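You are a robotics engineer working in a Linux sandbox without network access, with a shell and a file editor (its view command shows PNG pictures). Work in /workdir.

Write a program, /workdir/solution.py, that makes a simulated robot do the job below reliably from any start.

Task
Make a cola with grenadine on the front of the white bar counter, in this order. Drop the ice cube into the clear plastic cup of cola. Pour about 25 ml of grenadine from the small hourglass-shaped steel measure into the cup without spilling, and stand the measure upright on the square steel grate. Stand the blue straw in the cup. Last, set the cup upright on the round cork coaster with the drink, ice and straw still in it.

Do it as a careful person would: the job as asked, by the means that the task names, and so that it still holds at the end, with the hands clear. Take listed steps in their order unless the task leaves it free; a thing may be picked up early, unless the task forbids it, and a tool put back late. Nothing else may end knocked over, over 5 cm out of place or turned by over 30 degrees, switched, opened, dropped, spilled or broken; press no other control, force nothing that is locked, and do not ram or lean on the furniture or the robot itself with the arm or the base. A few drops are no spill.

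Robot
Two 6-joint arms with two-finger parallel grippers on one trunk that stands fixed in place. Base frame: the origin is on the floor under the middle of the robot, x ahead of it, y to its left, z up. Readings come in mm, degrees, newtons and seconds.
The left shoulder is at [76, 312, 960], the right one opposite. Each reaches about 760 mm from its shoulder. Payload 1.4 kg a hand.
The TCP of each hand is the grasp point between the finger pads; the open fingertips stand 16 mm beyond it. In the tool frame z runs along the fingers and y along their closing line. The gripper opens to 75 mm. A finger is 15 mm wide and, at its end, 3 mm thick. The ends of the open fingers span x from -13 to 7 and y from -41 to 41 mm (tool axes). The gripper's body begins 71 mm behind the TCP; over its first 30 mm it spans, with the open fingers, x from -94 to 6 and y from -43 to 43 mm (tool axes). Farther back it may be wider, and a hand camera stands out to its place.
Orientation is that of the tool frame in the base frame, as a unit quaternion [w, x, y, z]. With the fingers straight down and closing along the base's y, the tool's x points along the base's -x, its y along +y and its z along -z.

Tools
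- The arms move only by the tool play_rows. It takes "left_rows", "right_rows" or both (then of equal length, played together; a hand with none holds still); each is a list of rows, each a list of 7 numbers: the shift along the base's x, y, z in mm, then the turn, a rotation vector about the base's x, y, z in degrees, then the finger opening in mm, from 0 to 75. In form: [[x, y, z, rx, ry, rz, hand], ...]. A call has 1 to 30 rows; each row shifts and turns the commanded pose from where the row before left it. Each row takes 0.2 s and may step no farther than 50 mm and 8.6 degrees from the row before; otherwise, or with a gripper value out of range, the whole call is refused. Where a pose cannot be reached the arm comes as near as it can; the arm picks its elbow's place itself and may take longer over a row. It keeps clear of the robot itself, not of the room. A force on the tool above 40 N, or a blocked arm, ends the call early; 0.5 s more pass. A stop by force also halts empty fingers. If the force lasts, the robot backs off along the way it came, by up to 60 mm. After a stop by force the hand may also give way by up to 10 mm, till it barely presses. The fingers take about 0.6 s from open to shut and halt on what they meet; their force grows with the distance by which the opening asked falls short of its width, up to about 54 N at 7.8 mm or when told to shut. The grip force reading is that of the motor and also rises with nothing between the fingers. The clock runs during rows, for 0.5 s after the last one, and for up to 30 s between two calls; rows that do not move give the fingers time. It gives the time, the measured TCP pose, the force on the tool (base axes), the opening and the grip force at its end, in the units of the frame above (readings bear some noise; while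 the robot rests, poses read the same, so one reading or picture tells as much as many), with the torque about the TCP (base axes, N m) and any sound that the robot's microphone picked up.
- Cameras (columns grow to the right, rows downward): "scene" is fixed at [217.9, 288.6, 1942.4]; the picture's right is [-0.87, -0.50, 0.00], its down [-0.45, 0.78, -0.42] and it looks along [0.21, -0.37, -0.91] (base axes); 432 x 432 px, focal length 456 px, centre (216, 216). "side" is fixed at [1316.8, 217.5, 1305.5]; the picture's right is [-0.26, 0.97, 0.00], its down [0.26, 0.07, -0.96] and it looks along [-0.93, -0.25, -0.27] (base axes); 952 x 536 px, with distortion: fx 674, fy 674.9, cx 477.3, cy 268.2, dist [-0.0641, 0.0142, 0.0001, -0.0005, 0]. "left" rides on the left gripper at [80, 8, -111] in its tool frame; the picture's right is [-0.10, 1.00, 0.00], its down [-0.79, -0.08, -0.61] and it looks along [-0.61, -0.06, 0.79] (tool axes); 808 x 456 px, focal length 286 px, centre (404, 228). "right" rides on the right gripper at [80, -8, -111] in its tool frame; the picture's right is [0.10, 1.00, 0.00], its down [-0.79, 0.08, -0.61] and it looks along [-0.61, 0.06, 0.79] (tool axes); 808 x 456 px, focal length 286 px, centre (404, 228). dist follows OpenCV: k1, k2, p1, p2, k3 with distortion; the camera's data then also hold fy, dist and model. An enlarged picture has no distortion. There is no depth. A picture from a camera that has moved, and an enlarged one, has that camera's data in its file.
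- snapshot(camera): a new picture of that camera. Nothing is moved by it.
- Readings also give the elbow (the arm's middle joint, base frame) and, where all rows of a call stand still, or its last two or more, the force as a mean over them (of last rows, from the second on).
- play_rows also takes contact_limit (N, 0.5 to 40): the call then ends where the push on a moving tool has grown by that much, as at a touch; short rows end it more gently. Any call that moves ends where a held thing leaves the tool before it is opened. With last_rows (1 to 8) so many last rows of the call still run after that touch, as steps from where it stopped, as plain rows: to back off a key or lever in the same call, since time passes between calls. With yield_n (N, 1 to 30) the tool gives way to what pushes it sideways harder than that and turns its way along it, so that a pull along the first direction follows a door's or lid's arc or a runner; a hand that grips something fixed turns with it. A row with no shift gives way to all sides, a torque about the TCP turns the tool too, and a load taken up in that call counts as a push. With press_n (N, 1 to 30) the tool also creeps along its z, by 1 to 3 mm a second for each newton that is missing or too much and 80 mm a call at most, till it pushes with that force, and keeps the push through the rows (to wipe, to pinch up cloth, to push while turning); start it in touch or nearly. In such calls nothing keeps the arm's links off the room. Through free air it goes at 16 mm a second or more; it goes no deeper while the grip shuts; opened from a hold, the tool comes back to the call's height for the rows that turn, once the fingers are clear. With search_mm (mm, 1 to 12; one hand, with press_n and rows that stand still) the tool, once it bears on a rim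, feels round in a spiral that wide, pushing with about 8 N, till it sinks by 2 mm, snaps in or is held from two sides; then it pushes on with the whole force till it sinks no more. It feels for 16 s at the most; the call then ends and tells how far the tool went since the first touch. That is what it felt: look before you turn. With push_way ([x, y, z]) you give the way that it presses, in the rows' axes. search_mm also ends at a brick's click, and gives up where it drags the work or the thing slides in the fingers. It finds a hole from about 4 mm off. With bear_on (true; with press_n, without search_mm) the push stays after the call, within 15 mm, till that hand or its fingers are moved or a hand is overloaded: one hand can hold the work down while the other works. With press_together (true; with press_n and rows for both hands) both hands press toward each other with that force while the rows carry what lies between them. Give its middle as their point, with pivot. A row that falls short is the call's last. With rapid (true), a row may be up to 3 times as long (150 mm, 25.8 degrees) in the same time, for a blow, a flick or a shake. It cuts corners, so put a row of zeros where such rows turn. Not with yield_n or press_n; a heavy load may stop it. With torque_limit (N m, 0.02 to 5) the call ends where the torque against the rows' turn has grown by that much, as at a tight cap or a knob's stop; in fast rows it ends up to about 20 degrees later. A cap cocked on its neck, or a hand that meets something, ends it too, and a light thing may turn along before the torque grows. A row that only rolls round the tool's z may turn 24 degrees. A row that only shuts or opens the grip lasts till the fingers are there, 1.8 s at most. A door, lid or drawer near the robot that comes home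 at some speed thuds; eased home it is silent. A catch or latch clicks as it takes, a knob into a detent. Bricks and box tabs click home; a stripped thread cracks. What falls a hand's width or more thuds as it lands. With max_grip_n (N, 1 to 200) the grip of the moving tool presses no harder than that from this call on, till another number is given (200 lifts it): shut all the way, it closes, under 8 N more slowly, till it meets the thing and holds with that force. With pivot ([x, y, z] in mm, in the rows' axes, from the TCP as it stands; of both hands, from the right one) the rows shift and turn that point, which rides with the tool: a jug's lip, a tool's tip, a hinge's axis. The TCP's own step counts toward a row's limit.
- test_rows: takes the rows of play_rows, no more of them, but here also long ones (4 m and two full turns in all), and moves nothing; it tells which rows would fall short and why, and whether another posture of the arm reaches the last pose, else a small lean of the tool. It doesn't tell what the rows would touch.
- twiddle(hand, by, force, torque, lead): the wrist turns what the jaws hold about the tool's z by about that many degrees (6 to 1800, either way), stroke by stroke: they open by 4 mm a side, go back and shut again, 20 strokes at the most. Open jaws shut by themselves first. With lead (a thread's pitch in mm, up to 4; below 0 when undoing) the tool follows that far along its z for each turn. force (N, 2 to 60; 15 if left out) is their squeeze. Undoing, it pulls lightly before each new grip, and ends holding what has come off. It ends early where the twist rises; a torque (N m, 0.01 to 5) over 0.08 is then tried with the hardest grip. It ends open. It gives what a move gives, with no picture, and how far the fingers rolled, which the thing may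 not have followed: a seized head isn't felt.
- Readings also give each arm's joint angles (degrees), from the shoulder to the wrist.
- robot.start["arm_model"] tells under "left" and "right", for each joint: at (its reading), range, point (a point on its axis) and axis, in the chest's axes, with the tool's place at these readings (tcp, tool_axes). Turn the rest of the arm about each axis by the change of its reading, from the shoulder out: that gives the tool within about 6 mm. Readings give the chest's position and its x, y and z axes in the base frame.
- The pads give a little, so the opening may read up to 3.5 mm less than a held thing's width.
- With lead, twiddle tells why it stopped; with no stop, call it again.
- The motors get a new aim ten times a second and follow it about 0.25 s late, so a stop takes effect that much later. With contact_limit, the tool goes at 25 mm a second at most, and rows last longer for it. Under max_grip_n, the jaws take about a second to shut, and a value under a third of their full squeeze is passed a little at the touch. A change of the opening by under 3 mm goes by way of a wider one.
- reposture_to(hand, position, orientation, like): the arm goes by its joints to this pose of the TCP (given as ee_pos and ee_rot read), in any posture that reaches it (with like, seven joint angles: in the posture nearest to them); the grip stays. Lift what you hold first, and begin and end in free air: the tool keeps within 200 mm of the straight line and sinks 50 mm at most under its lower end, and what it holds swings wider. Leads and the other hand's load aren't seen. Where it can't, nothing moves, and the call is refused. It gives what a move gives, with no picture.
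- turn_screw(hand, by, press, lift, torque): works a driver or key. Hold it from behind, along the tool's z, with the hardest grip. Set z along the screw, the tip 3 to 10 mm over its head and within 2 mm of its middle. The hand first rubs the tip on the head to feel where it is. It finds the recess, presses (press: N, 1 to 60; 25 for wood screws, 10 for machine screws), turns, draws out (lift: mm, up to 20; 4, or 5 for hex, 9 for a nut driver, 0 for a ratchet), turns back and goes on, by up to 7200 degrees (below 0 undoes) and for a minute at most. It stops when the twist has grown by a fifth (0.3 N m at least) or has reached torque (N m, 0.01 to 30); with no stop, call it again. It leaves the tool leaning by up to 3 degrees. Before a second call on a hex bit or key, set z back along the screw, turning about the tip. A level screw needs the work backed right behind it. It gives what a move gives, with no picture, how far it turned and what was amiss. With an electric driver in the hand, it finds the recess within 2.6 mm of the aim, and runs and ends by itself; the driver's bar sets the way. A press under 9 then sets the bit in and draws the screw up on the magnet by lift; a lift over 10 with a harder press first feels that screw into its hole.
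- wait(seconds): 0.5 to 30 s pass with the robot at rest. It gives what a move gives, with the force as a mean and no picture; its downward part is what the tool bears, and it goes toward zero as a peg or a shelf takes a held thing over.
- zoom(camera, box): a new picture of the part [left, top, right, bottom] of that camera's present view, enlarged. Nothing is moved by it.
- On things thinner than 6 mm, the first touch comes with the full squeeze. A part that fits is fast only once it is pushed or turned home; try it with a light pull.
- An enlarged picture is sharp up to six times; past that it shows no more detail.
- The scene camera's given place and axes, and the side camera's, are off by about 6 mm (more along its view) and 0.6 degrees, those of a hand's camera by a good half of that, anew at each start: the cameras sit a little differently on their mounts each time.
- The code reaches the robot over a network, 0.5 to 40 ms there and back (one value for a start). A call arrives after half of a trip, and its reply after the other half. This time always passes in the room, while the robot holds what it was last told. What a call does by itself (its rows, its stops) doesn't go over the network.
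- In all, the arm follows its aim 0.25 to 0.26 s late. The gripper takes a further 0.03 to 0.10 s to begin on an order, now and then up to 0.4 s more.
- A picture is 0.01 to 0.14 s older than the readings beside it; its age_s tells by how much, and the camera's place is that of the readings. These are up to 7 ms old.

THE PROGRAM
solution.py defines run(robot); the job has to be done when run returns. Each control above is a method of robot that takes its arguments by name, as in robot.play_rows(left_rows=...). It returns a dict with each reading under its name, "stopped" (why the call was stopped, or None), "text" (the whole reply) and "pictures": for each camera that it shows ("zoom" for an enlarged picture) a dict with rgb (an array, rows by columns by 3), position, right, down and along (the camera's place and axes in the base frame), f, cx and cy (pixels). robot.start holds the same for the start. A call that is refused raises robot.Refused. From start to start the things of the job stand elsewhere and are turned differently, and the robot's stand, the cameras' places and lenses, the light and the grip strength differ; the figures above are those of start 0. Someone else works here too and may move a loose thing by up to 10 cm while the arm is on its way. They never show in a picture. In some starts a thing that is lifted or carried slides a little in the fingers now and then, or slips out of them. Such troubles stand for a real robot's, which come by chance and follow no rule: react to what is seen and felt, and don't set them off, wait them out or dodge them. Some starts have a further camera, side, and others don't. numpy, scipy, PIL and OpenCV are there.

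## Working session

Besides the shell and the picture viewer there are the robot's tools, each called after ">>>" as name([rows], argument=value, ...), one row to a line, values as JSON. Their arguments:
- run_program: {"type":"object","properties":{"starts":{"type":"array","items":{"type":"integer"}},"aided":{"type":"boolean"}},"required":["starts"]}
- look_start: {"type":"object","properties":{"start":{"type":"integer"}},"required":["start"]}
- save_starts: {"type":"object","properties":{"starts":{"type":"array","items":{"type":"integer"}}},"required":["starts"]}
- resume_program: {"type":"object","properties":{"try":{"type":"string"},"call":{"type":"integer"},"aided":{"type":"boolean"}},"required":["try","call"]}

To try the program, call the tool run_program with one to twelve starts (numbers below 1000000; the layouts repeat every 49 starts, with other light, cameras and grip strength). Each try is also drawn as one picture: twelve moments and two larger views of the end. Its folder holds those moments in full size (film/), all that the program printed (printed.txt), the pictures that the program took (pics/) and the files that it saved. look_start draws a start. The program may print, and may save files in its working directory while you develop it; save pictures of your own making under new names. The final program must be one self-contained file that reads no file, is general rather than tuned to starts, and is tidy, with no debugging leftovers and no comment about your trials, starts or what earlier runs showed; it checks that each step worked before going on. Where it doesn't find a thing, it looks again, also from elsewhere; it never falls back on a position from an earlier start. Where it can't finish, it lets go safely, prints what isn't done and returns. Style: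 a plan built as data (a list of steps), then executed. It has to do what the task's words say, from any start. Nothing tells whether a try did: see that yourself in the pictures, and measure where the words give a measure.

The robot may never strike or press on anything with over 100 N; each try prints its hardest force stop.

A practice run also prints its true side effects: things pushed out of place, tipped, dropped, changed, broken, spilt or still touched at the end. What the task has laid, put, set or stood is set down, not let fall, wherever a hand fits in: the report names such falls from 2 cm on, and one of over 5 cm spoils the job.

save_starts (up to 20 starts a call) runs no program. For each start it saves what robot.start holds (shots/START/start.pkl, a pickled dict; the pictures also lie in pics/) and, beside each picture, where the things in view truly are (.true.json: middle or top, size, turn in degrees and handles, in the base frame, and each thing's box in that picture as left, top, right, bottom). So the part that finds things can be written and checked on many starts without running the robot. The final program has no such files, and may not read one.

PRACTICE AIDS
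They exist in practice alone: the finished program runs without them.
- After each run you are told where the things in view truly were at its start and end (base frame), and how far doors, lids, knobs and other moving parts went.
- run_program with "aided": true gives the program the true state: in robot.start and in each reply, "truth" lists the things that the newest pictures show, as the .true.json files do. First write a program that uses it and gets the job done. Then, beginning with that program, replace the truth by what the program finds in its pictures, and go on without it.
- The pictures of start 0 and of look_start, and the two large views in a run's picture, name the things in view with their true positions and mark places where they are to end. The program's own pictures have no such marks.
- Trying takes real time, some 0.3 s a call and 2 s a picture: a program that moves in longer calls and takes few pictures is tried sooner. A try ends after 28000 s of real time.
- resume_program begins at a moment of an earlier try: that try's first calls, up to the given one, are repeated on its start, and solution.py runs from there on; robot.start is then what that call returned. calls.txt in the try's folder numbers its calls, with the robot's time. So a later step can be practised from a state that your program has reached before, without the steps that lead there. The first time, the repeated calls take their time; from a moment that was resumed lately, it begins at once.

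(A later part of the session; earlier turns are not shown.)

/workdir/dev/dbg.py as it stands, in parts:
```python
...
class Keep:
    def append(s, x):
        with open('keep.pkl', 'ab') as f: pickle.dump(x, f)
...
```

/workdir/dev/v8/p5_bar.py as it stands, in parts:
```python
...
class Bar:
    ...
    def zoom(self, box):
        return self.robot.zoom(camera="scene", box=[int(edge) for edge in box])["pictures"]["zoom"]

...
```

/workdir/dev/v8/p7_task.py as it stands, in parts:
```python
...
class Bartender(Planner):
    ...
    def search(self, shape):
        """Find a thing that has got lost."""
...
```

>>> run_program(starts=[624,625,626,627,628,629,630,631,632,633])

```text
start 624: the program ran to its end; ended at 321 s after 199 calls; force stops 0; side effects: none; picture: runs/041_start624/film.png
truly, at the start (base frame, mm): ice cube middle [707.0, 256.0, 912.0], turned -80.0 degrees; clear plastic cup middle [523.0, 33.0, 941.0], turned 26.0 degrees; spirit measure middle [712.0, -160.0, 944.0], turned 173.0 degrees; drip tray grate middle [691.0, -358.0, 907.0], turned -59.0 degrees; paper straw middle [530.0, 270.0, 904.0], turned -90.0 degrees; cup lane top [523.0, 33.0, 904.0], turned 26.0 degrees; coaster middle [493.0, -205.0, 903.0], turned 83.0 degrees
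truly, at the end (base frame, mm): ice cube middle [487.0, -209.0, 926.0], turned 138.0 degrees; clear plastic cup middle [493.0, -207.0, 947.0], turned -19.0 degrees; spirit measure middle [688.0, -358.0, 958.0], turned 163.0 degrees; drip tray grate middle [691.0, -358.0, 907.0], turned -59.0 degrees; paper straw middle [510.0, -224.0, 974.0], turned 40.0 degrees; cup lane top [493.0, -207.0, 910.0], turned -19.0 degrees; coaster middle [496.0, -204.0, 903.0], turned 83.0 degrees
The drink has risen by about 24 ml.
Trying to stand the straw in the cup: the straw is not where it was.
The drink stands on the coaster.

start 625: the program ran to its end; ended at 295 s after 181 calls; force stops 0; side effects: none; picture: runs/041_start625/film.png
truly, at the start (base frame, mm): ice cube middle [626.0, -54.0, 912.0], turned 96.0 degrees; clear plastic cup middle [499.0, -132.0, 941.0], turned 178.0 degrees; spirit measure middle [596.0, -363.0, 944.0], turned -65.0 degrees; drip tray grate middle [447.0, -488.0, 907.0], turned 168.0 degrees; paper straw middle [380.0, 120.0, 904.0], turned -90.0 degrees; cup lane top [499.0, -132.0, 904.0], turned 178.0 degrees; coaster middle [346.0, -192.0, 903.0], turned 165.0 degrees
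truly, at the end (base frame, mm): ice cube middle [342.0, -200.0, 926.0], turned 68.0 degrees; clear plastic cup middle [345.0, -192.0, 947.0], turned 174.0 degrees; spirit measure middle [444.0, -488.0, 958.0], turned -86.0 degrees; drip tray grate middle [447.0, -488.0, 907.0], turned 168.0 degrees; paper straw middle [366.0, -204.0, 974.0], turned -93.0 degrees; cup lane top [345.0, -192.0, 910.0], turned 174.0 degrees; coaster middle [348.0, -190.0, 903.0], turned 165.0 degrees
The drink has risen by about 25 ml.
The drink stands on the coaster.

start 626: the program ran to its end; ended at 311 s after 185 calls; force stops 0; side effects: none; picture: runs/041_start626/film.png
truly, at the start (base frame, mm): ice cube middle [668.0, -83.0, 912.0], turned 63.0 degrees; clear plastic cup middle [555.0, -76.0, 941.0], turned 163.0 degrees; spirit measure middle [695.0, -259.0, 944.0], turned -133.0 degrees; drip tray grate middle [515.0, -388.0, 907.0], turned 153.0 degrees; paper straw middle [530.0, 170.0, 904.0], turned -90.0 degrees; cup lane top [555.0, -76.0, 904.0], turned 163.0 degrees; coaster middle [502.0, -217.0, 903.0], turned -76.0 degrees
truly, at the end (base frame, mm): ice cube middle [499.0, -224.0, 926.0], turned 45.0 degrees; clear plastic cup middle [502.0, -218.0, 947.0], turned 157.0 degrees; spirit measure middle [514.0, -384.0, 958.0], turned -144.0 degrees; drip tray grate middle [515.0, -388.0, 907.0], turned 153.0 degrees; paper straw middle [521.0, -237.0, 976.0], turned -90.0 degrees; cup lane top [502.0, -218.0, 910.0], turned 157.0 degrees; coaster middle [504.0, -217.0, 903.0], turned -76.0 degrees
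The drink has risen by about 26 ml.
The drink stands on the coaster.

start 627: the program ran to its end; ended at 408 s after 228 calls; force stops 0; side effects: none; picture: runs/041_start627/film.png
truly, at the start (base frame, mm): ice cube middle [756.0, -11.0, 912.0], turned -158.0 degrees; clear plastic cup middle [553.0, 7.0, 941.0], turned 46.0 degrees; spirit measure middle [643.0, -158.0, 944.0], turned -3.0 degrees; drip tray grate middle [661.0, -502.0, 907.0], turned 73.0 degrees; paper straw middle [580.0, 220.0, 904.0], turned -90.0 degrees; cup lane top [553.0, 7.0, 904.0], turned 46.0 degrees; coaster middle [543.0, -242.0, 903.0], turned 102.0 degrees
truly, at the end (base frame, mm): ice cube middle [536.0, -240.0, 926.0], turned -148.0 degrees; clear plastic cup middle [543.0, -243.0, 947.0], turned 7.0 degrees; spirit measure middle [666.0, -504.0, 958.0], turned -33.0 degrees; drip tray grate middle [661.0, -502.0, 907.0], turned 73.0 degrees; paper straw middle [529.0, -223.0, 974.0], turned 57.0 degrees; cup lane top [543.0, -243.0, 910.0], turned 7.0 degrees; coaster middle [547.0, -241.0, 903.0], turned 102.0 degrees
The drink has risen by about 27 ml.
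The drink stands on the coaster.

start 628: the program ran to its end; ended at 539 s after 343 calls; force stops 0; side effects: jigger tipped; spilled 29 ml or g; jigger was dropped, not set down; something was spilt; picture: runs/041_start628/film.png
truly, at the start (base frame, mm): ice cube middle [513.0, 150.0, 912.0], turned -42.0 degrees; clear plastic cup middle [556.0, 19.0, 941.0], turned -155.0 degrees; spirit measure middle [664.0, -69.0, 945.0], turned 153.0 degrees; drip tray grate middle [603.0, -303.0, 907.0], turned 125.0 degrees; paper straw middle [430.0, 270.0, 904.0], turned -90.0 degrees; cup lane top [556.0, 19.0, 904.0], turned -155.0 degrees; coaster middle [423.0, -161.0, 903.0], turned -114.0 degrees
truly, at the end (base frame, mm): ice cube middle [532.0, 42.0, 916.0], turned -38.0 degrees; clear plastic cup middle [537.0, 36.0, 941.0], turned -157.0 degrees; spirit measure middle [550.0, -43.0, 920.0], turned -170.0 degrees; drip tray grate middle [603.0, -303.0, 907.0], turned 125.0 degrees; paper straw middle [430.0, 270.0, 904.0], turned -90.0 degrees; cup lane top [537.0, 36.0, 904.0], turned -157.0 degrees; coaster middle [423.0, -161.0, 903.0], turned -114.0 degrees
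Trying to pour the grenadine into the cup: the right arm was stopped (stopped in row 11 (right hand): the held thing left the tool; the commanded pose is now the measured one).
Trying to pour the grenadine into the cup: the measure is not to be seen.
Trying to pour the grenadine into the cup: the measure is not to be seen.
Trying to pour the grenadine into the cup: the measure is not to be seen.
Not done: pour the grenadine into the cup; stand the measure on the grate; stand the straw in the cup; set the cup, with the straw in it, on the coaster.

start 629: the program ran to its end; ended at 291 s after 174 calls; force stops 0; side effects: none; picture: runs/041_start629/film.png
truly, at the start (base frame, mm): ice cube middle [612.0, 350.0, 912.0], turned -112.0 degrees; clear plastic cup middle [532.0, 218.0, 941.0], turned -163.0 degrees; spirit measure middle [708.0, 62.0, 944.0], turned -1.0 degrees; drip tray grate middle [621.0, -249.0, 907.0], turned 80.0 degrees; paper straw middle [580.0, 420.0, 904.0], turned -90.0 degrees; cup lane top [532.0, 218.0, 904.0], turned -163.0 degrees; coaster middle [541.0, 41.0, 903.0], turned -61.0 degrees
truly, at the end (base frame, mm): ice cube middle [534.0, 33.0, 926.0], turned -120.0 degrees; clear plastic cup middle [540.0, 41.0, 947.0], turned 178.0 degrees; spirit measure middle [595.0, -230.0, 958.0], turned -31.0 degrees; drip tray grate middle [621.0, -249.0, 907.0], turned 80.0 degrees; paper straw middle [547.0, 20.0, 973.0], turned -143.0 degrees; cup lane top [540.0, 41.0, 910.0], turned 178.0 degrees; coaster middle [543.0, 39.0, 903.0], turned -61.0 degrees
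The drink has risen by about 26 ml.
The drink stands on the coaster.

start 630: the program ran to its end; ended at 299 s after 166 calls; force stops 0; side effects: none; picture: runs/041_start630/film.png
truly, at the start (base frame, mm): ice cube middle [463.0, 187.0, 912.0], turned 124.0 degrees; clear plastic cup middle [437.0, 34.0, 941.0], turned 164.0 degrees; spirit measure middle [566.0, -134.0, 944.0], turned -17.0 degrees; drip tray grate middle [625.0, -305.0, 907.0], turned 123.0 degrees; paper straw middle [430.0, 270.0, 904.0], turned -90.0 degrees; cup lane top [437.0, 34.0, 904.0], turned 164.0 degrees; coaster middle [394.0, -160.0, 903.0], turned -86.0 degrees
truly, at the end (base frame, mm): ice cube middle [384.0, -157.0, 926.0], turned 149.0 degrees; clear plastic cup middle [392.0, -160.0, 947.0], turned 156.0 degrees; spirit measure middle [625.0, -307.0, 958.0], turned -37.0 degrees; drip tray grate middle [625.0, -305.0, 907.0], turned 123.0 degrees; paper straw middle [391.0, -184.0, 974.0], turned -116.0 degrees; cup lane top [392.0, -160.0, 910.0], turned 156.0 degrees; coaster middle [395.0, -162.0, 903.0], turned -86.0 degrees
The drink has risen by about 24 ml.
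The drink stands on the coaster.

start 631: the program ran to its end; ended at 303 s after 172 calls; force stops 0; side effects: none; picture: runs/041_start631/film.png
truly, at the start (base frame, mm): ice cube middle [635.0, 153.0, 912.0], turned 72.0 degrees; clear plastic cup middle [599.0, -29.0, 941.0], turned 61.0 degrees; spirit measure middle [635.0, -161.0, 944.0], turned 137.0 degrees; drip tray grate middle [521.0, -385.0, 907.0], turned 180.0 degrees; paper straw middle [430.0, 270.0, 904.0], turned -90.0 degrees; cup lane top [599.0, -29.0, 904.0], turned 61.0 degrees; coaster middle [409.0, -65.0, 903.0], turned 8.0 degrees
truly, at the end (base frame, mm): ice cube middle [415.0, -68.0, 926.0], turned -13.0 degrees; clear plastic cup middle [412.0, -61.0, 947.0], turned 75.0 degrees; spirit measure middle [524.0, -388.0, 958.0], turned 117.0 degrees; drip tray grate middle [521.0, -385.0, 907.0], turned 180.0 degrees; paper straw middle [437.0, -59.0, 975.0], turned -24.0 degrees; cup lane top [412.0, -61.0, 910.0], turned 75.0 degrees; coaster middle [413.0, -62.0, 903.0], turned 8.0 degrees
The drink has risen by about 24 ml.
The drink stands on the coaster.

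start 632: the program ran to its end; ended at 324 s after 193 calls; force stops 0; side effects: none; picture: runs/041_start632/film.png
truly, at the start (base frame, mm): ice cube middle [460.0, 8.0, 912.0], turned 124.0 degrees; clear plastic cup middle [533.0, 11.0, 941.0], turned -93.0 degrees; spirit measure middle [647.0, -194.0, 944.0], turned -128.0 degrees; drip tray grate middle [476.0, -389.0, 907.0], turned -118.0 degrees; paper straw middle [430.0, 270.0, 904.0], turned -90.0 degrees; cup lane top [533.0, 11.0, 904.0], turned -93.0 degrees; coaster middle [520.0, -178.0, 903.0], turned 108.0 degrees
truly, at the end (base frame, mm): ice cube middle [521.0, -188.0, 926.0], turned -174.0 degrees; clear plastic cup middle [519.0, -178.0, 947.0], turned -109.0 degrees; spirit measure middle [479.0, -382.0, 958.0], turned -157.0 degrees; drip tray grate middle [476.0, -389.0, 907.0], turned -118.0 degrees; paper straw middle [538.0, -189.0, 972.0], turned 111.0 degrees; cup lane top [519.0, -178.0, 910.0], turned -109.0 degrees; coaster middle [524.0, -178.0, 903.0], turned 108.0 degrees
Trying to drop the ice cube into the cup: the ice cube is not where it was.
The drink has risen by about 25 ml.
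The drink stands on the coaster.

start 633: the program ran to its end; ended at 296 s after 171 calls; force stops 0; side effects: none; picture: runs/041_start633/film.png
truly, at the start (base frame, mm): ice cube middle [632.0, 53.0, 912.0], turned 46.0 degrees; clear plastic cup middle [568.0, -84.0, 941.0], turned 165.0 degrees; spirit measure middle [452.0, -345.0, 944.0], turned 85.0 degrees; drip tray grate middle [589.0, -421.0, 907.0], turned 138.0 degrees; paper straw middle [430.0, 170.0, 904.0], turned -90.0 degrees; cup lane top [568.0, -84.0, 904.0], turned 165.0 degrees; coaster middle [398.0, -173.0, 903.0], turned 155.0 degrees
truly, at the end (base frame, mm): ice cube middle [399.0, -167.0, 926.0], turned 107.0 degrees; clear plastic cup middle [397.0, -173.0, 947.0], turned 159.0 degrees; spirit measure middle [579.0, -409.0, 958.0], turned 96.0 degrees; drip tray grate middle [589.0, -421.0, 907.0], turned 138.0 degrees; paper straw middle [375.0, -182.0, 974.0], turned -59.0 degrees; cup lane top [397.0, -173.0, 910.0], turned 159.0 degrees; coaster middle [400.0, -173.0, 903.0], turned 154.0 degrees
The drink has risen by about 25 ml.
The drink stands on the coaster.
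```

View /workdir/runs/041_start628/film.png

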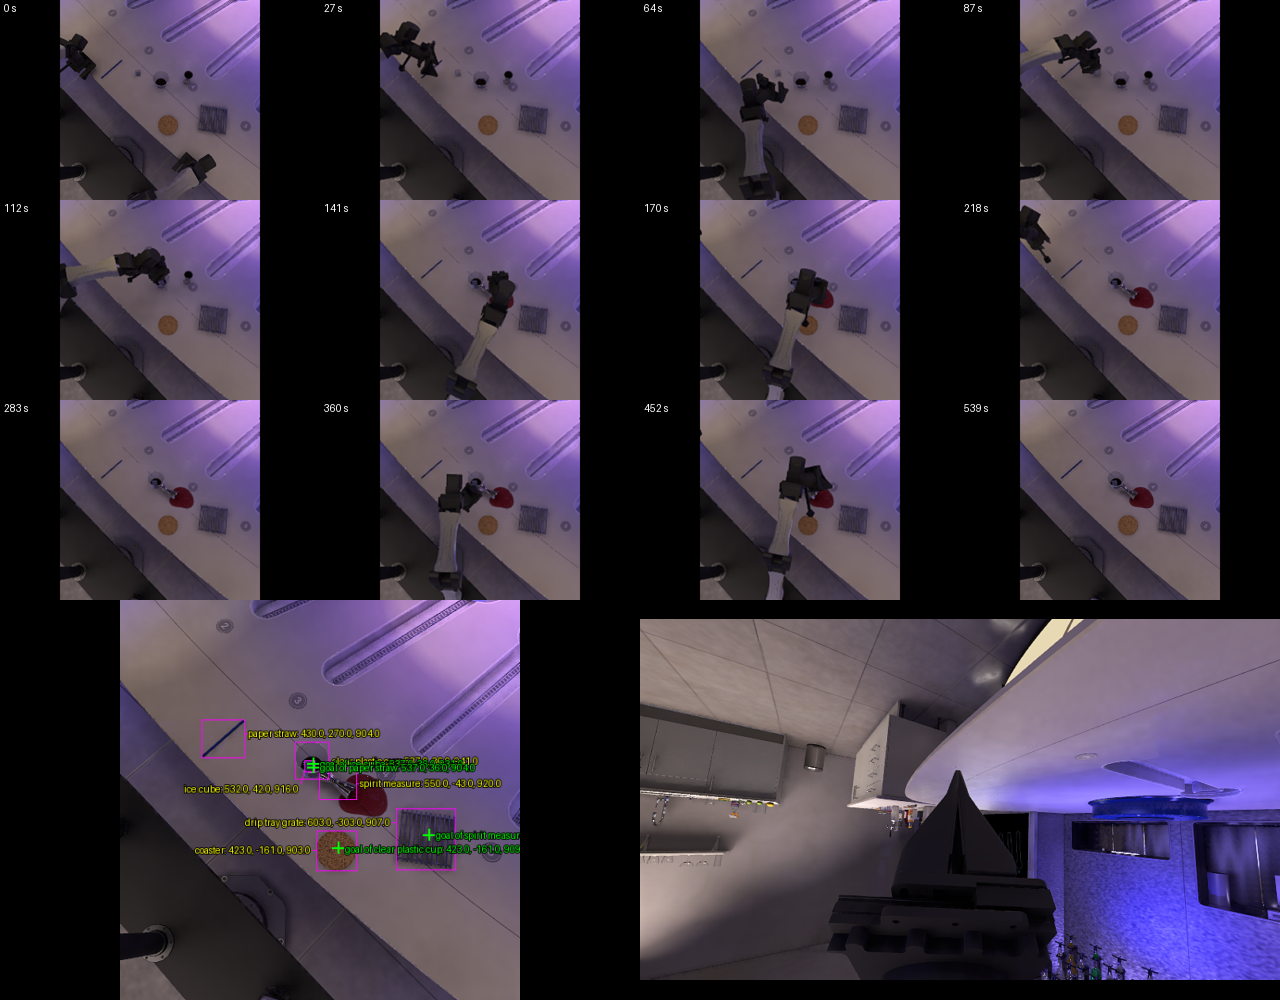

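```bash
cd /workdir/runs/041_start628; ls . film | head -50; grep -n "" calls.txt | sed -n 75,125p | cut -c1-200
```

```text
.:
calls.txt
film
film.png
pics
printed.txt
solution.py

film:
00_0s.png
01_27s.png
02_64s.png
03_87s.png
04_112s.png
05_141s.png
06_170s.png
07_218s.png
08_283s.png
09_360s.png
10_452s.png
11_539s.png
75:75 129.4 s zoom
76:76 131.7 s play_rows
77:77 133.2 s play_rows
78:78 135.4 s play_rows
79:79 135.4 s zoom
80:80 138.8 s play_rows
81:81 139.6 s reposture_to
82:82 141.5 s play_rows
83:83 147.2 s play_rows
84:84 147.2 s zoom
85:85 147.3 s zoom
86:86 147.3 s zoom
87:87 147.3 s zoom
88:88 147.4 s zoom
89:89 147.4 s zoom
90:90 147.4 s zoom
91:91 147.5 s zoom
92:92 147.5 s zoom
93:93 149.8 s zoom
94:94 149.8 s zoom
95:95 149.8 s zoom
96:96 149.8 s zoom
97:97 149.9 s zoom
98:98 149.9 s zoom
99:99 149.9 s zoom
100:100 150.0 s zoom
101:101 150.0 s zoom
102:102 151.1 s zoom
103:103 151.2 s zoom
104:104 151.3 s zoom
105:105 155.2 s play_rows
106:106 157.3 s play_rows
107:107 157.3 s zoom
108:108 157.3 s zoom
109:109 157.4 s zoom
110:110 157.4 s zoom
111:111 157.4 s zoom
112:112 157.5 s zoom
113:113 157.5 s zoom
114:114 157.5 s zoom
115:115 157.6 s zoom
116:116 158.1 s zoom
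117:117 158.2 s zoom
118:118 158.3 s zoom
119:119 161.6 s play_rows
120:120 164.7 s play_rows
121:121 164.7 s zoom
122:122 164.8 s zoom
123:123 164.8 s zoom
124:124 164.8 s zoom
125:125 164.9 s zoom
```

```bash
cd /workdir/runs/041_start628; ls pics | sed -n 1,400p | grep -E "^0(7[0-9]|8[0-3])" ; cd /workdir/dev; grep -n -i "waist" v*/p[5-7]*.py x*.py e*.py g*.py t*.py | cut -c1-220 | head -30; grep -n -A8 "def pic" lib.py
```

```text
071_zoom.json
071_zoom.png
072_zoom.json
072_zoom.png
081_zoom.json
081_zoom.png
082_zoom.json
082_zoom.png
083_zoom.json
083_zoom.png
t30.py:11:def make(waist=(9,36),foot=19,rim=21.7,hide=True):
t30.py:23:    return Sh('m',(cone((foot,0),waist),cone(waist,(rim,88))),(ring(rim-.5,88),))
t30.py:33:for kw in (dict(hide=False),{},dict(waist=(9,35)),dict(waist=(8.5,35)),dict(waist=(8.5,34.5),foot=18.5),dict(waist=(8.5,35),foot=18.5,rim=21.2),dict(waist=(8,35),foot=19.5)):
26:def pic(run,i,kind='zoom'):
27-    import json
28-    d=json.load(open(f'/workdir/runs/{run}/pics/{i:03d}_{kind}.json')); d['rgb']=cv2.imread(f'/workdir/runs/{run}/pics/{i:03d}_{kind}.png')[...,::-1].copy(); return d
29-def mosaic_of(run,first):
30-    t=[pic(run,first+k) for k in range(9)]
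31-    return View({**t[0],'rgb':np.vstack([np.hstack([x['rgb'] for x in t[r*3:r*3+3]]) for r in range(3)])},camera_pose(t[0]))
```

```bash
cd /workdir/runs/041_start628; ls pics | grep png | tr '\n' ' ' | cut -c1-1200; echo; sed -n 60,83p calls.txt | tr '\n' ';'; cat /workdir/dev/tile.py
```

```text
000_left.png 000_right.png 000_scene.png 000_side.png 007_zoom.png 008_zoom.png 009_zoom.png 010_zoom.png 011_zoom.png 012_zoom.png 013_zoom.png 014_zoom.png 015_zoom.png 018_zoom.png 019_zoom.png 021_zoom.png 024_zoom.png 026_zoom.png 029_zoom.png 033_zoom.png 034_zoom.png 037_zoom.png 039_zoom.png 042_zoom.png 045_zoom.png 049_zoom.png 050_zoom.png 051_zoom.png 053_zoom.png 054_zoom.png 055_zoom.png 056_zoom.png 059_zoom.png 060_zoom.png 062_zoom.png 063_zoom.png 071_zoom.png 072_zoom.png 081_zoom.png 082_zoom.png 083_zoom.png 084_zoom.png 085_zoom.png 086_zoom.png 089_zoom.png 090_zoom.png 092_zoom.png 093_zoom.png 098_zoom.png 104_zoom.png 105_zoom.png 106_zoom.png 107_zoom.png 108_zoom.png 109_zoom.png 110_zoom.png 111_zoom.png 112_zoom.png 113_zoom.png 115_zoom.png 116_zoom.png 117_zoom.png 118_zoom.png 119_zoom.png 120_zoom.png 121_zoom.png 122_zoom.png 123_zoom.png 124_zoom.png 125_zoom.png 128_zoom.png 129_zoom.png 130_zoom.png 131_zoom.png 132_zoom.png 133_zoom.png 134_zoom.png 135_zoom.png 136_zoom.png 137_zoom.png 139_zoom.png 140_zoom.png 143_zoom.png 144_zoom.png 145_zoom.png 146_zoom.png 147_zoom.png 148_zoom.png 149_zoom.png 150_zoom.png 151_zoom.png 152_zoom.png 15

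60 108.8 s play_rows;61 110.4 s play_rows;62 112.1 s play_rows;63 118.3 s play_rows;64 118.3 s zoom;65 118.5 s zoom;66 118.6 s zoom;67 118.8 s zoom;68 118.9 s zoom;69 119.0 s zoom;70 125.5 s play_rows;71 125.5 s zoom;72 126.6 s zoom;73 128.3 s play_rows;74 128.3 s zoom;75 129.4 s zoom;76 131.7 s play_rows;77 133.2 s play_rows;78 135.4 s play_rows;79 135.4 s zoom;80 138.8 s play_rows;81 139.6 s reposture_to;82 141.5 s play_rows;83 147.2 s play_rows;import sys
from PIL import Image, ImageDraw
# usage: tile.py out cols scale files...
out=sys.argv[1]; cols=int(sys.argv[2]); sc=float(sys.argv[3]); ims=[]
for f in sys.argv[4:]:
    im=Image.open(f).convert('RGB')
    if sc>20: k=sc/im.width
    else: k=sc
    im=im.resize((int(im.width*k),int(im.height*k)),Image.LANCZOS)
    ImageDraw.Draw(im).text((3,3),'/'.join(f.split('/')[-3:]),fill=(255,255,0)); ims.append(im)
w=max(i.width for i in ims);h=max(i.height for i in ims)
M=Image.new('RGB',(w*cols,h*((len(ims)+cols-1)//cols)))
for k,i in enumerate(ims): M.paste(i,(k%cols*w,k//cols*h))
M.save(out)
```

```bash
cd /workdir/runs/041_start628/pics; rm -f /workdir/a.png; python /workdir/dev/tile.py /workdir/a.png 1 900 092_zoom.png 098_zoom.png
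```

```text
(no output)
```

View /workdir/a.png

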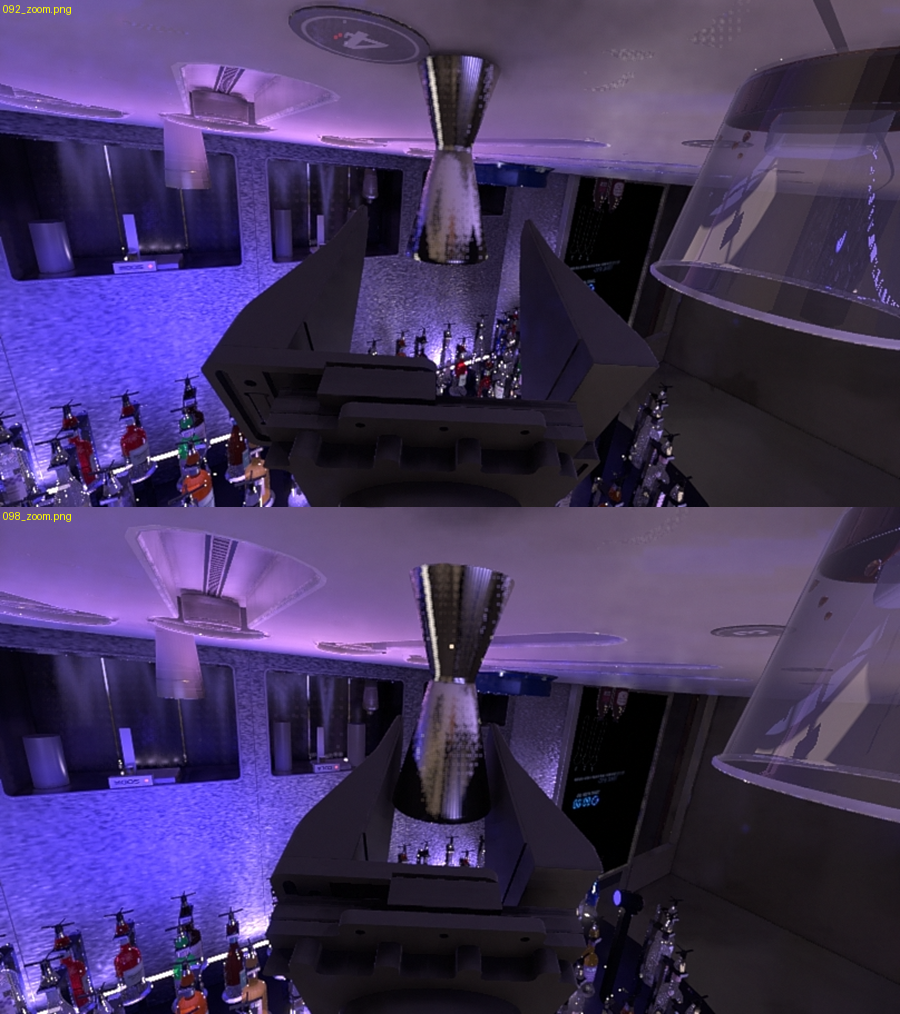

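```bash
cd /workdir; cat > solution.py <<'E'
import numpy as np, cv2, json
def run(robot):
    def show(tag, r):
        t = [x for x in r.get('truth') or [] if 'measure' in x['name']]
        print(tag, r.get('time'), r.get('right_ee_pos'), 'w', r.get('right_gripper_width'), 'f', r.get('right_grip_force'), t and (t[0]['centre'], t[0].get('tilt')), r.get('stopped'))
    show('start', robot.start)
    for i in range(16):
        r = robot.play_rows(right_rows=[[-2, -2, 4, 0, 0, 0, 0]] * 2)
        show(i, r)
        z = robot.zoom(camera='right', box=[254, 20, 554, 340])['pictures']['zoom']
        cv2.imwrite(f'p{i:02d}.jpg', z['rgb'][..., ::-1])
        if r['right_gripper_width'] < 10: break
E
```

```text
(no output)
```

>>> resume_program(try="041_start628", call=79, aided=true)

```text
start 628: the program ran to its end; ended at 151 s after 32 calls; force stops 0; side effects: jigger is still touched; picture: runs/042_start628/film.png
truly, at the start (base frame, mm): ice cube middle [513.0, 150.0, 912.0], turned -42.0 degrees; clear plastic cup middle [556.0, 19.0, 941.0], turned -155.0 degrees; spirit measure middle [664.0, -69.0, 945.0], turned 153.0 degrees; drip tray grate middle [603.0, -303.0, 907.0], turned 125.0 degrees; paper straw middle [430.0, 270.0, 904.0], turned -90.0 degrees; cup lane top [556.0, 19.0, 904.0], turned -155.0 degrees; coaster middle [423.0, -161.0, 903.0], turned -114.0 degrees
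truly, at the end (base frame, mm): ice cube middle [558.0, 19.0, 916.0], turned -19.0 degrees; clear plastic cup middle [556.0, 19.0, 941.0], turned -156.0 degrees; spirit measure middle [597.0, -124.0, 1081.0], turned 142.0 degrees; drip tray grate middle [603.0, -303.0, 907.0], turned 125.0 degrees; paper straw middle [430.0, 270.0, 904.0], turned -90.0 degrees; cup lane top [556.0, 19.0, 904.0], turned -156.0 degrees; coaster middle [423.0, -161.0, 903.0], turned -114.0 degrees
start 135.4 [670.4, -62.9, 991.0] w 41.1 f 58.7 ([661.0, -70.0, 968.0], 3) None
0 136.3 [667.8, -64.9, 1004.2] w 42.3 f 0.6 ([659.0, -69.0, 960.0], 3) None
1 137.3 [665.1, -66.4, 1014.9] w 40.8 f 59.0 ([657.0, -70.0, 970.0], 3) None
2 138.3 [660.8, -69.6, 1022.7] w 40.8 f 59.1 ([652.0, -72.0, 978.0], 3) None
3 139.2 [656.1, -73.2, 1030.8] w 40.8 f 58.9 ([647.0, -76.0, 986.0], 3) None
4 140.2 [652.8, -77.7, 1038.9] w 40.8 f 58.9 ([643.0, -79.0, 994.0], 3) None
5 141.2 [648.6, -81.7, 1048.4] w 40.8 f 59.3 ([639.0, -83.0, 1004.0], 3) None
6 142.1 [644.9, -86.2, 1056.7] w 40.9 f 59.1 ([635.0, -88.0, 1012.0], 3) None
7 143.1 [641.0, -90.0, 1063.4] w 40.2 f 59.1 ([631.0, -92.0, 1019.0], 3) None
8 144.1 [636.9, -93.7, 1070.6] w 40.2 f 59.5 ([626.0, -95.0, 1026.0], 3) None
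9 145.0 [632.6, -98.2, 1076.9] w 40.2 f 58.5 ([622.0, -100.0, 1033.0], 3) None
10 146.0 [628.7, -102.2, 1085.8] w 40.2 f 59.0 ([618.0, -104.0, 1042.0], 3) None
11 146.9 [624.6, -107.1, 1089.2] w 40.2 f 59.1 ([614.0, -109.0, 1045.0], 3) None
12 147.9 [619.6, -110.6, 1097.3] w 40.2 f 58.8 ([609.0, -112.0, 1054.0], 3) None
13 148.9 [616.4, -114.2, 1105.5] w 40.2 f 59.3 ([605.0, -116.0, 1062.0], 3) None
14 149.8 [612.4, -118.9, 1113.5] w 40.2 f 59.1 ([601.0, -120.0, 1070.0], 3) None
15 150.8 [608.7, -122.2, 1124.2] w 40.2 f 58.8 ([598.0, -124.0, 1081.0], 3) None
```

```bash
cd /workdir/runs; ls -d *start356 *start445 *start618; for d in *start356 *start445; do echo "== $d"; cat $d/printed.txt | cut -c1-200 | head -12; [ -f $d/log.txt ] && grep -n -E "pick measure|held hand|MOVED|STOPPED|grip|brought" $d/log.txt | cut -c1-200 | sed -n '/pick measure/,+12p' | head -16; done
```

```text
019_start356
020_start356
021_start356
022_start356
023_start356
024_start356
025_start356
027_start445
030_start618
038_start618
039_start618
== 019_start356
[142]   STOPPED stopped in row 13 (right hand): the held thing left the tool; the commanded pose is now the measured one
Trying to pour the grenadine into the cup: the right arm was stopped (stopped in row 13 (right hand): the held thing left the tool; the commanded pose is now the measured one).
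Trying to pour the grenadine into the cup: the measure is not to be seen.
Trying to pour the grenadine into the cup: the measure is not to be seen.
Trying to pour the grenadine into the cup: the measure is not to be seen.
Not done: pour the grenadine into the cup; stand the measure on the grate; stand the straw in the cup; set the cup on the coaster; have the straw in the served cup.
[215] calls 249 real 530 cpu 47 MB 406
53:[122] pick measure right pitch 20 [ 0.  0. 73.]
61:[136] grip 0 right 41.5 tcp [ 659.  -280.7  973.4] shifted [-0.   0.1  0. ] q [  3.  30.  96. -16.  94.   1.]
63:[138] held hand 0.50 [ 1.5 -1.4 -0.4 -0.9  0.2  0. ] measure est-true [ 2.4 -1.6  0.2] tilt 2/2 pic [34]
65:[142]   STOPPED stopped in row 13 (right hand): the held thing left the tool; the commanded pose is now the measured one
== 020_start356
[146]   STOPPED stopped in row 1 (right hand): the held thing left the tool; the commanded pose is now the measured one
Traceback (most recent call last):
  File "solution.py", line 1812, in run
    D.bar, D.W, D.sidepic, D.robot.calls = Upk(open(D.resume[0], 'rb')).load(); D.calibrated = True; _resumed(D.bar, D.resume[1])
                                                                                                     ~~~~~~~~^^^^^^^^^^^^^^^^^^^^
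  File "solution.py", line 1807, in _resumed
    if not carry_out(bar, step): return
           ~~~~~~~~~^^^^^^^^^^^
  File "solution.py", line 1731, in <lambda>
    new = lambda *a, **k: f(old, *a, **k)
                          ~^^^^^^^^^^^^^^
  File "solution.py", line 1796, in _
7:[122] pick measure right pitch 20 [ 0.  0. 73.]
15:[136] grip 0 right 41.5 tcp [ 658.  -280.5  971.4] shifted [ 0.2 -1.4 -0.5] q [  3.  30.  96. -16.  94.   1.]
21:[140] held hand 0.49 [ 2.4 -0.3 -1.7  0.  -1.6 -0. ] measure est-true [ 2.1 -0.2 -0.4] tilt 0/1 pic [15]
27:[146]   STOPPED stopped in row 1 (right hand): the held thing left the tool; the commanded pose is now the measured one
== 021_start356
12 15 0 20
[138] w 42.0 tcp [ 657.9 -280.7  973.7] in tool [27.8  0.5  7.8] tilt 1 pic 11
[139] w 42.0 tcp [ 657.5 -280.7  988.9] in tool [28.1  0.6  7.4] tilt 2 pic 12
[140] w 42.0 tcp [ 657.9 -280.7  994.1] in tool [28.1  0.5  7.8] tilt 1 pic 13
[142] w 42.0 tcp [ 656.  -263.   996.8] in tool [27.7  1.2  8.2] tilt 2 pic 16
[144] w 42.0 tcp [ 653.7 -229.1 1014.8] in tool [26.8 -0.5  7.9] tilt 2 pic 17
[146]   STOPPED stopped in row 3 (right hand): the held thing left the tool; the commanded pose is now the measured one
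[146] w 12.8 tcp [ 649.4 -197.8 1042.8] in tool [94.  -8.2 98.4] tilt 90 pic 18
7:[122] pick measure right pitch 20 [ 0.  0. 73.]
15:[137] grip 0 right 42.0 tcp [ 659.3 -280.6  972.1] shifted [ 0.5 -1.4 -0.2] q [  3.  30.  96. -17.  94.   1.]
20:[140] held hand 0.49 [ 0.9 -1.3 -1.2 -0.9  0.6  0. ] measure est-true [ 2.  -1.  -0.7] tilt 2/1 pic [14]
24:[146]   STOPPED stopped in row 3 (right hand): the held thing left the tool; the commanded pose is now the measured one
== 022_start356
200 24 6 25
[136] w 40.0 tcp [ 662.8 -279.1  963.5] in tool [20.   0.1  1.3] tilt 2 pic 11
[138] w 40.0 tcp [ 662.7 -278.1  980.6] in tool [20.9 -0.9  1.8] tilt 1 pic 12
[138] w 40.0 tcp [ 662.5 -278.1  984.2] in tool [20.5 -0.9  1.8] tilt 1 pic 13
[141] w 40.0 tcp [ 659.5 -256.7  991.4] in tool [20.6 -0.4  2.1] tilt 2 pic 16
[142] w 40.0 tcp [ 649.6 -216.5 1012.6] in tool [19.9 -0.9  1.8] tilt 2 pic 17
[143] w 40.0 tcp [ 633.7 -178.7 1033.4] in tool [19.7 -1.   1.7] tilt 2 pic 18
[144] w 40.0 tcp [ 610.4 -143.6 1054.9] in tool [20.1 -0.3  2.2] tilt 2 pic 19
[145] w 40.0 tcp [ 584.1 -113.3 1075.2] in tool [20.4  1.   2.1] tilt 1 pic 20
[146] w 40.0 tcp [ 550.3  -86.9 1100.4] in tool [20.7  0.2  2.1] tilt 1 pic 21
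[148] w 40.0 tcp [ 544.1  -68.3 1090.2] in tool [21.   1.1  0.9] tilt 1 pic 22
[149] w 40.0 tcp [ 560.4  -54.7 1060.8] in tool [20.2  0.9  1.5] tilt 1 pic 23
7:[122] pick measure right pitch 25 [ 6.  0. 64.]
15:[135] grip 0 right 40.0 tcp [ 664.1 -279.3  962.5] shifted [ 1.  -0.7  0.4] q [ 3. 33. 90. -8. 94.  1.]
20:[138] held hand 0.54 [ 2.  -1.4 -0.7 -1.  -1.4  0. ] measure est-true [ 1.3  0.3 -0.3] tilt 1/1 pic [14]
32:[149] held hand 0.57 [ 2.8 -3.  -0.8 -2.2 -2.6 -0. ] measure est-true [ 1.1 -2.5 -0.3] tilt 2/1 pic [25]
== 023_start356
20 34 -4 25
[138] w 39.4 tcp [ 653.2 -279.5  954.4] in tool [ 7.5 -0.6  5.9] tilt 2 pic 11
[140] w 39.4 tcp [ 652.6 -279.5  970.7] in tool [ 8.  -0.6  5.7] tilt 1 pic 12
[140] w 39.4 tcp [ 652.1 -279.5  974. ] in tool [ 7.2 -0.6  5.9] tilt 2 pic 13
[143] w 39.4 tcp [ 651.3 -261.7  980.4] in tool [ 7.5 -2.4  5.8] tilt 2 pic 16
[144] w 39.4 tcp [ 648.9 -228.8  996.7] in tool [ 7.7 -1.6  6.2] tilt 2 pic 17
[145] w 39.4 tcp [ 642.1 -197.5 1015.5] in tool [ 7.5 -1.   6.1] tilt 2 pic 18
[146] w 39.4 tcp [ 630.4 -165.4 1033.4] in tool [ 7.6 -1.2  5.8] tilt 2 pic 19
[147] w 39.4 tcp [ 615.8 -137.4 1051. ] in tool [ 6.8 -1.   6.5] tilt 2 pic 20
[149] w 39.4 tcp [ 594.4 -110.8 1072.2] in tool [ 7.  -0.6  6.5] tilt 2 pic 21
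[150] w 39.4 tcp [ 570.5  -87.8 1091.3] in tool [ 7.2 -0.9  6.4] tilt 2 pic 22
[152] w 38.8 tcp [ 561.5  -78.1 1070.2] in tool [ 8.2 -1.5  6.3] tilt 2 pic 23
7:[122] pick measure right pitch 25 [-4.  0. 54.]
15:[137] grip 0 right 39.4 tcp [ 654.8 -280.   953. ] shifted [ 0.4 -0.3 -0.3] q [  3.  32.  94. -10.  94.   1.]
20:[140] held hand 0.54 [ 3.5 -1.3 -0.7 -0.4 -1.9  0. ] measure est-true [ 2.2 -0.2 -1. ] tilt 1/2 pic [14]
32:[153] held hand 0.53 [ 4.2  1.5 -0.9  1.8 -3.5  0.1] measure est-true [-0.4  0.4 -0.3] tilt 2/2 pic [25]
== 024_start356
40 24 6 25
[137] w 40.1 tcp [ 663.3 -278.2  964.7] in tool [21.2 -0.8  1.3] tilt 2 pic 11
[138] w 40.1 tcp [ 663.8 -278.2  981.4] in tool [22.1 -0.9  1.1] tilt 2 pic 12
[139] w 40.1 tcp [ 663.5 -278.2  985.5] in tool [22.1 -0.9  1.4] tilt 2 pic 13
[141] w 40.1 tcp [ 661.2 -256.6  990.1] in tool [20.6 -0.5  1.3] tilt 2 pic 16
[142] w 40.1 tcp [ 655.4 -213.5 1012.3] in tool [20.9 -0.7  1.2] tilt 1 pic 17
[144] w 39.3 tcp [ 642.9 -173.3 1032.8] in tool [21.5 -1.   0.8] tilt 1 pic 18
[145] w 39.3 tcp [ 624.5 -135.2 1054.3] in tool [21.4 -0.3  0.1] tilt 1 pic 19
[146] w 39.3 tcp [ 602.6  -99.4 1078. ] in tool [22.5  0.6  1.2] tilt 0 pic 20
[147] w 39.3 tcp [ 572.7  -68.8 1098.6] in tool [22.3  0.8  0.8] tilt 0 pic 21
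[148] w 39.2 tcp [ 560.8  -54.2 1084.9] in tool [22.6  1.   0.6] tilt 1 pic 22
[149] w 39.2 tcp [ 560.8  -54.1 1058.6] in tool [21.4  1.   0.2] tilt 1 pic 23
7:[122] pick measure right pitch 25 [ 6.  0. 64.]
15:[136] grip 0 right 40.1 tcp [ 665.  -279.1  963.9] shifted [ 1.  -0.7 -0.2] q [ 3. 33. 89. -8. 95.  1.]
20:[139] held hand 0.52 [ 0.  -1.7 -0.7 -1.2  0.6  0. ] measure est-true [ 1.2  0.1 -0.2] tilt 2/2 pic [14]
31:[149] held hand 0.53 [ 1.4 -2.3 -0.8 -1.8 -1.5 -0. ] measure est-true [ 1.7 -2.2 -1.1] tilt 2/1 pic [24]
== 025_start356
200 15 0 20
[136] w 41.5 tcp [ 657.7 -278.7  973.8] in tool [27.4 -0.4  8.8] tilt 2 pic 11
[137] w 41.5 tcp [ 657.2 -278.8  990.9] in tool [28.7 -0.4  8.7] tilt 2 pic 12
[138] w 41.5 tcp [ 657.2 -278.5  996.4] in tool [29.1 -0.7  8.8] tilt 2 pic 13
[140] w 41.5 tcp [ 655.9 -261.1  999.1] in tool [26.8 -1.9  8.5] tilt 2 pic 16
[141] w 41.5 tcp [ 653.9 -227.  1016.9] in tool [27.6 -1.8  8.5] tilt 2 pic 17
[143] w 41.5 tcp [ 646.6 -194.8 1034.1] in tool [27.8 -1.7  8.7] tilt 2 pic 18
[144] w 41.5 tcp [ 635.3 -163.3 1053.1] in tool [27.  -2.2  8. ] tilt 1 pic 19
[145] w 41.5 tcp [ 621.1 -134.7 1068.9] in tool [26.7 -1.6  8.1] tilt 1 pic 20
[146] w 41.5 tcp [ 599.9 -108.3 1089.3] in tool [27.9 -1.2  9. ] tilt 1 pic 21
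[147] w 41.5 tcp [ 575.7  -84.2 1107.2] in tool [27.8 -1.3  8.9] tilt 0 pic 22
[148] w 41.5 tcp [ 564.5  -74.5 1088.2] in tool [27.7 -1.3  9.3] tilt 1 pic 23
7:[122] pick measure right pitch 20 [ 0.  0. 73.]
15:[135] grip 0 right 41.5 tcp [ 658.8 -279.   974.3] shifted [ 0.2 -0.3  0.4] q [  3.  30.  96. -16.  94.   1.]
20:[138] held hand 0.50 [ 1.1 -2.5  0.8 -1.5  0.4  0. ] measure est-true [ 1.6 -0.4  0.2] tilt 2/2 pic [14]
32:[150] held hand 0.53 [ 3.4  0.3  0.5 -0.7 -2.  -0. ] measure est-true [-0.2  0.1 -0.8] tilt 1/1 pic [25]
== 027_start445
[98] TEST DROP ice cube [ 429.   164.3 1017.7]
Trying to drop the ice cube into the cup: the ice cube has slipped from the fingers.
[168]   STOPPED stopped in row 13 (right hand): the held thing left the tool; the commanded pose is now the measured one
Trying to pour the grenadine into the cup: the right arm was stopped (stopped in row 13 (right hand): the held thing left the tool; the commanded pose is now the measured one).
Trying to pour the grenadine into the cup: the measure is not to be seen.
Trying to pour the grenadine into the cup: the measure is not to be seen.
Trying to pour the grenadine into the cup: the measure is not to be seen.
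Not done: pour the grenadine into the cup; stand the measure on the grate; stand the straw in the cup; set the cup on the coaster; have the straw in the served cup.
[241] calls 305 real 805 cpu 58 MB 452
98:[149] pick measure right pitch 23 [ 7.3  0.  64.3]
106:[162] grip 0 right 39.3 tcp [ 657.6 -278.8  964.4] shifted [-0.   0.8 -0. ] q [  2.  30.  94. -17.  92.   2.]
108:[164] held hand 0.44 [ 1.6 -0.8 -0.8 -0.6 -1.   0. ] measure est-true [ 1.7  2.4 -0.7] tilt 1/2 pic [60]
110:[168]   MOVED coaster [-8.  2.  0.] tilt 0 hands [834, 202] call 137
111:[168]   STOPPED stopped in row 13 (right hand): the held thing left the tool; the commanded pose is now the measured one
```

```bash
cd /workdir/runs; grep -l "" */log.txt | wc -l; python - <<'E'
import re,glob
# how far the measure / cup slid as told by the 'held' refits in the dev logs
for f in sorted(glob.glob('*/log.txt')):
    L=open(f).read().splitlines()
    out=[]
    for l in L:
        if ('brought' in l or 'release w' in l or l.split('] ')[-1].startswith('pour ') or 'picked call' in l) and 'measure' in l:
            m=re.search(r'est-true \[([^\]]*)\]',l)
            if m:
                v=[float(x) for x in m.group(1).split()]
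                if abs(v[2])>7: out.append(l[:110])
    if out: print(f,*out,sep='\n   ')
E
```

```text
127
027_start467/log.txt
   [219] picked call 187 measure est-true [-5.4 -2.3 20.8] tilt 2/3
   [225] brought measure est-true [-2.7 -2.  21.7] tilt 1/3 cost 11.8
   [266] brought measure est-true [-4.4 -8.3 22.6] tilt 0/4 cost 0.1
   [272] release w 40.2 measure est-true [-5.8 -6.4 19.9] tilt 3/6 z [913.0, 1006.0]
```

```bash
cd /workdir/runs; python - <<'E'
import re,glob
import numpy as np
rows=[]
for f in sorted(glob.glob('0[23]*/log.txt')+glob.glob('01[6-9]*/log.txt')):
    L=open(f).read().splitlines(); cur=None
    for l in L:
        m=re.search(r'\] pick (\w+)',l)
        if m: cur=m.group(1); z0=None
        m=re.search(r'grip ([\d.]+) \w+ ([\d.]+) tcp \[([^\]]*)\]',l)
        if m and cur in('measure','cup'):
            z=float(m.group(3).split()[2])
            if float(m.group(1))==0: z0=z; w0=float(m.group(2))
            elif z0: rows.append((f,cur,z-z0,w0)); z0=None
for k,base in(('measure',14),('cup',6)):
    d=np.array([r[2]-base for r in rows if r[1]==k]); print(k,len(d),np.sort(d).round().astype(int))
    print([(r[0][:12],round(r[2]-base)) for r in rows if r[1]==k and r[2]-base>7])
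E
cd /workdir/dev; cat x1.py | head -40; sed -n 120,200p dbg.py
```

```text
measure 71 [-17 -17 -17 -17 -16 -16 -15 -15 -15 -15 -15 -15 -15 -15 -14 -14 -14 -14
 -13 -13 -13 -12 -12 -11  -6  -3  -2  -2  -2  -2  -2  -2  -2  -1  -1  -1
  -1  -1  -1  -1  -1  -1  -1   0   0   0   0   0   0   0   0   0   0   0
   0   1   1   1   1   1   2   2   2   2   3   3   3   3   4   6   6]
[]
cup 48 [-4 -4 -4 -3 -3 -3 -2 -2 -2 -2 -2 -2 -2 -2 -2 -2 -1 -1 -1 -1 -1 -1  0  0
  0  0  0  0  0  1  1  1  1  1  1  1  1  1  1  1  2  2  2  2  2  2  3  3]
[]
D.side = True
@wrap(Bartender, 'bring')
def _(old, s, g, *a):
    r = old(s, g, *a); checkpoint('bring_' + g.shape.name.split()[0] + '_' + a[0].name); say('brought', err(g.shape, r[0].tool @ r[0].hold), 'cost %.1f' % r[1].cost); return r
@wrap(Arm, 'follow')
def _(old, s, path, pace):
    old(s, path, pace)
    if getattr(D, 'drawing', 0) and pace == GENTLE: side('draw', place(s.tool), 80); say('draw tool', place(s.tool), 'ice', rel(ICE))
    if pace == (7, 2.4): side('pour', place(D.bar.things[CUP]) + 80 * UP, 100); savepic('pour', s.look()); tell('pour', err(MEASURE, s.tool @ s.hold), s.width)
@wrap(Drink, 'level')
def _(old, s): r = old(s); say('level', r, 'pic', savepic('drink', s.view)); return r
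@wrap(Drink, 'ice')
def _(old, s): r = old(s); say('ice', r, np.subtract(D.truth[ICE]['centre'], D.truth[CUP]['centre']) if D.truth else ''); return r
@wrap(Drink, 'straw')
def _(old, s): r = old(s); say('straw', r is not None and err(STRAW, r), 'pic', savepic('drink', s.view, [] if r is None else [(STRAW, r)])); return r
@wrap(Bartender, 'draw_ice')
def _(old, s, arm, opening):
    c0 = np.array(D.truth[ICE]['centre']) if D.truth else 0; say('draw', arm.side, opening); D.drawing = True; old(s, arm, opening); D.drawing = False; tell('drawn', D.truth and (D.truth[ICE]['centre'] - c0, D.truth[ICE]), err(ICE, s.things[ICE]))
    k = arm.held; side('release', place(arm.tool) - 40 * UP); say('release w', arm.width, err(k, arm.tool @ arm.hold), 'z', D.truth.get(k, {}).get('foot_top_z')); old(s, arm, *a); say('released', D.truth.get(k))
class Pk(pickle.Pickler):
    def persistent_id(s, o):
        if o is D.robot: return 'robot'
        if isinstance(o, (Shape, Grasp)): return next(k for k, v in globals().items() if v is o)
        if isinstance(o, type) and o.__name__ in globals() and globals()[o.__name__] is o and o.__module__ == Bar.__module__: return o.__name__
class Upk(pickle.Unpickler):
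    def persistent_load(s, k): return D.robot if k == 'robot' else globals()[k]
def checkpoint(name):
    for v in (D.bar.overview, D.bar.landmarks.scene): v._fields = {}; v.__dict__.pop('logs', None)
    Pk(open(f'state_{name}.pkl', 'wb')).dump((D.bar, D.W, D.sidepic, D.robot.calls)); say('CHECKPOINT', name, 'call', D.robot.calls)
@wrap(globals(), 'carry_out')
def _(old, bar, step):
    i = PLAN.index(step)
    if i > 2: checkpoint(i)
    t0 = time.time(); r = old(bar, step); say('==', step.words, r, 'real %.0f' % (time.time() - t0))
    if i == 2:
        D.calibrated = True; align()
        for a in bar.arms: say('cal', a.side, a.model.values[:6], a.model.values[12:18], 'chi', length(a.model.misfits))
    if i in (3, 4, 6, 7) and CUP in bar.things: side('cup', place(bar.things[CUP]) + (41 if i < 6 else 70) * UP, 55 if i < 6 else 90)
    return r
@wrap(Setback, '__init__')
def _(old, s, *a): say('SETBACK', *a); old(s, *a)
_run = run
def _resumed(bar, i):
    for step in PLAN[i:]:
        if not carry_out(bar, step): return
def run(robot):
    D.robot = Proxy(robot); t0 = time.time()
    try:
        if D.resume:
            D.bar, D.W, D.sidepic, D.robot.calls = Upk(open(D.resume[0], 'rb')).load(); D.calibrated = True; _resumed(D.bar, D.resume[1])
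        else: _run(D.robot)
    except Exception: traceback.print_exc(file=sys.stdout)
    tell('calls', D.robot.calls, 'real %.0f' % (time.time() - t0), 'cpu %.0f' % time.process_time(), 'MB', resource.getrusage(0).ru_maxrss // 1024)
    pickle.dump(D.moves, open('moves.pkl', 'wb'))
```

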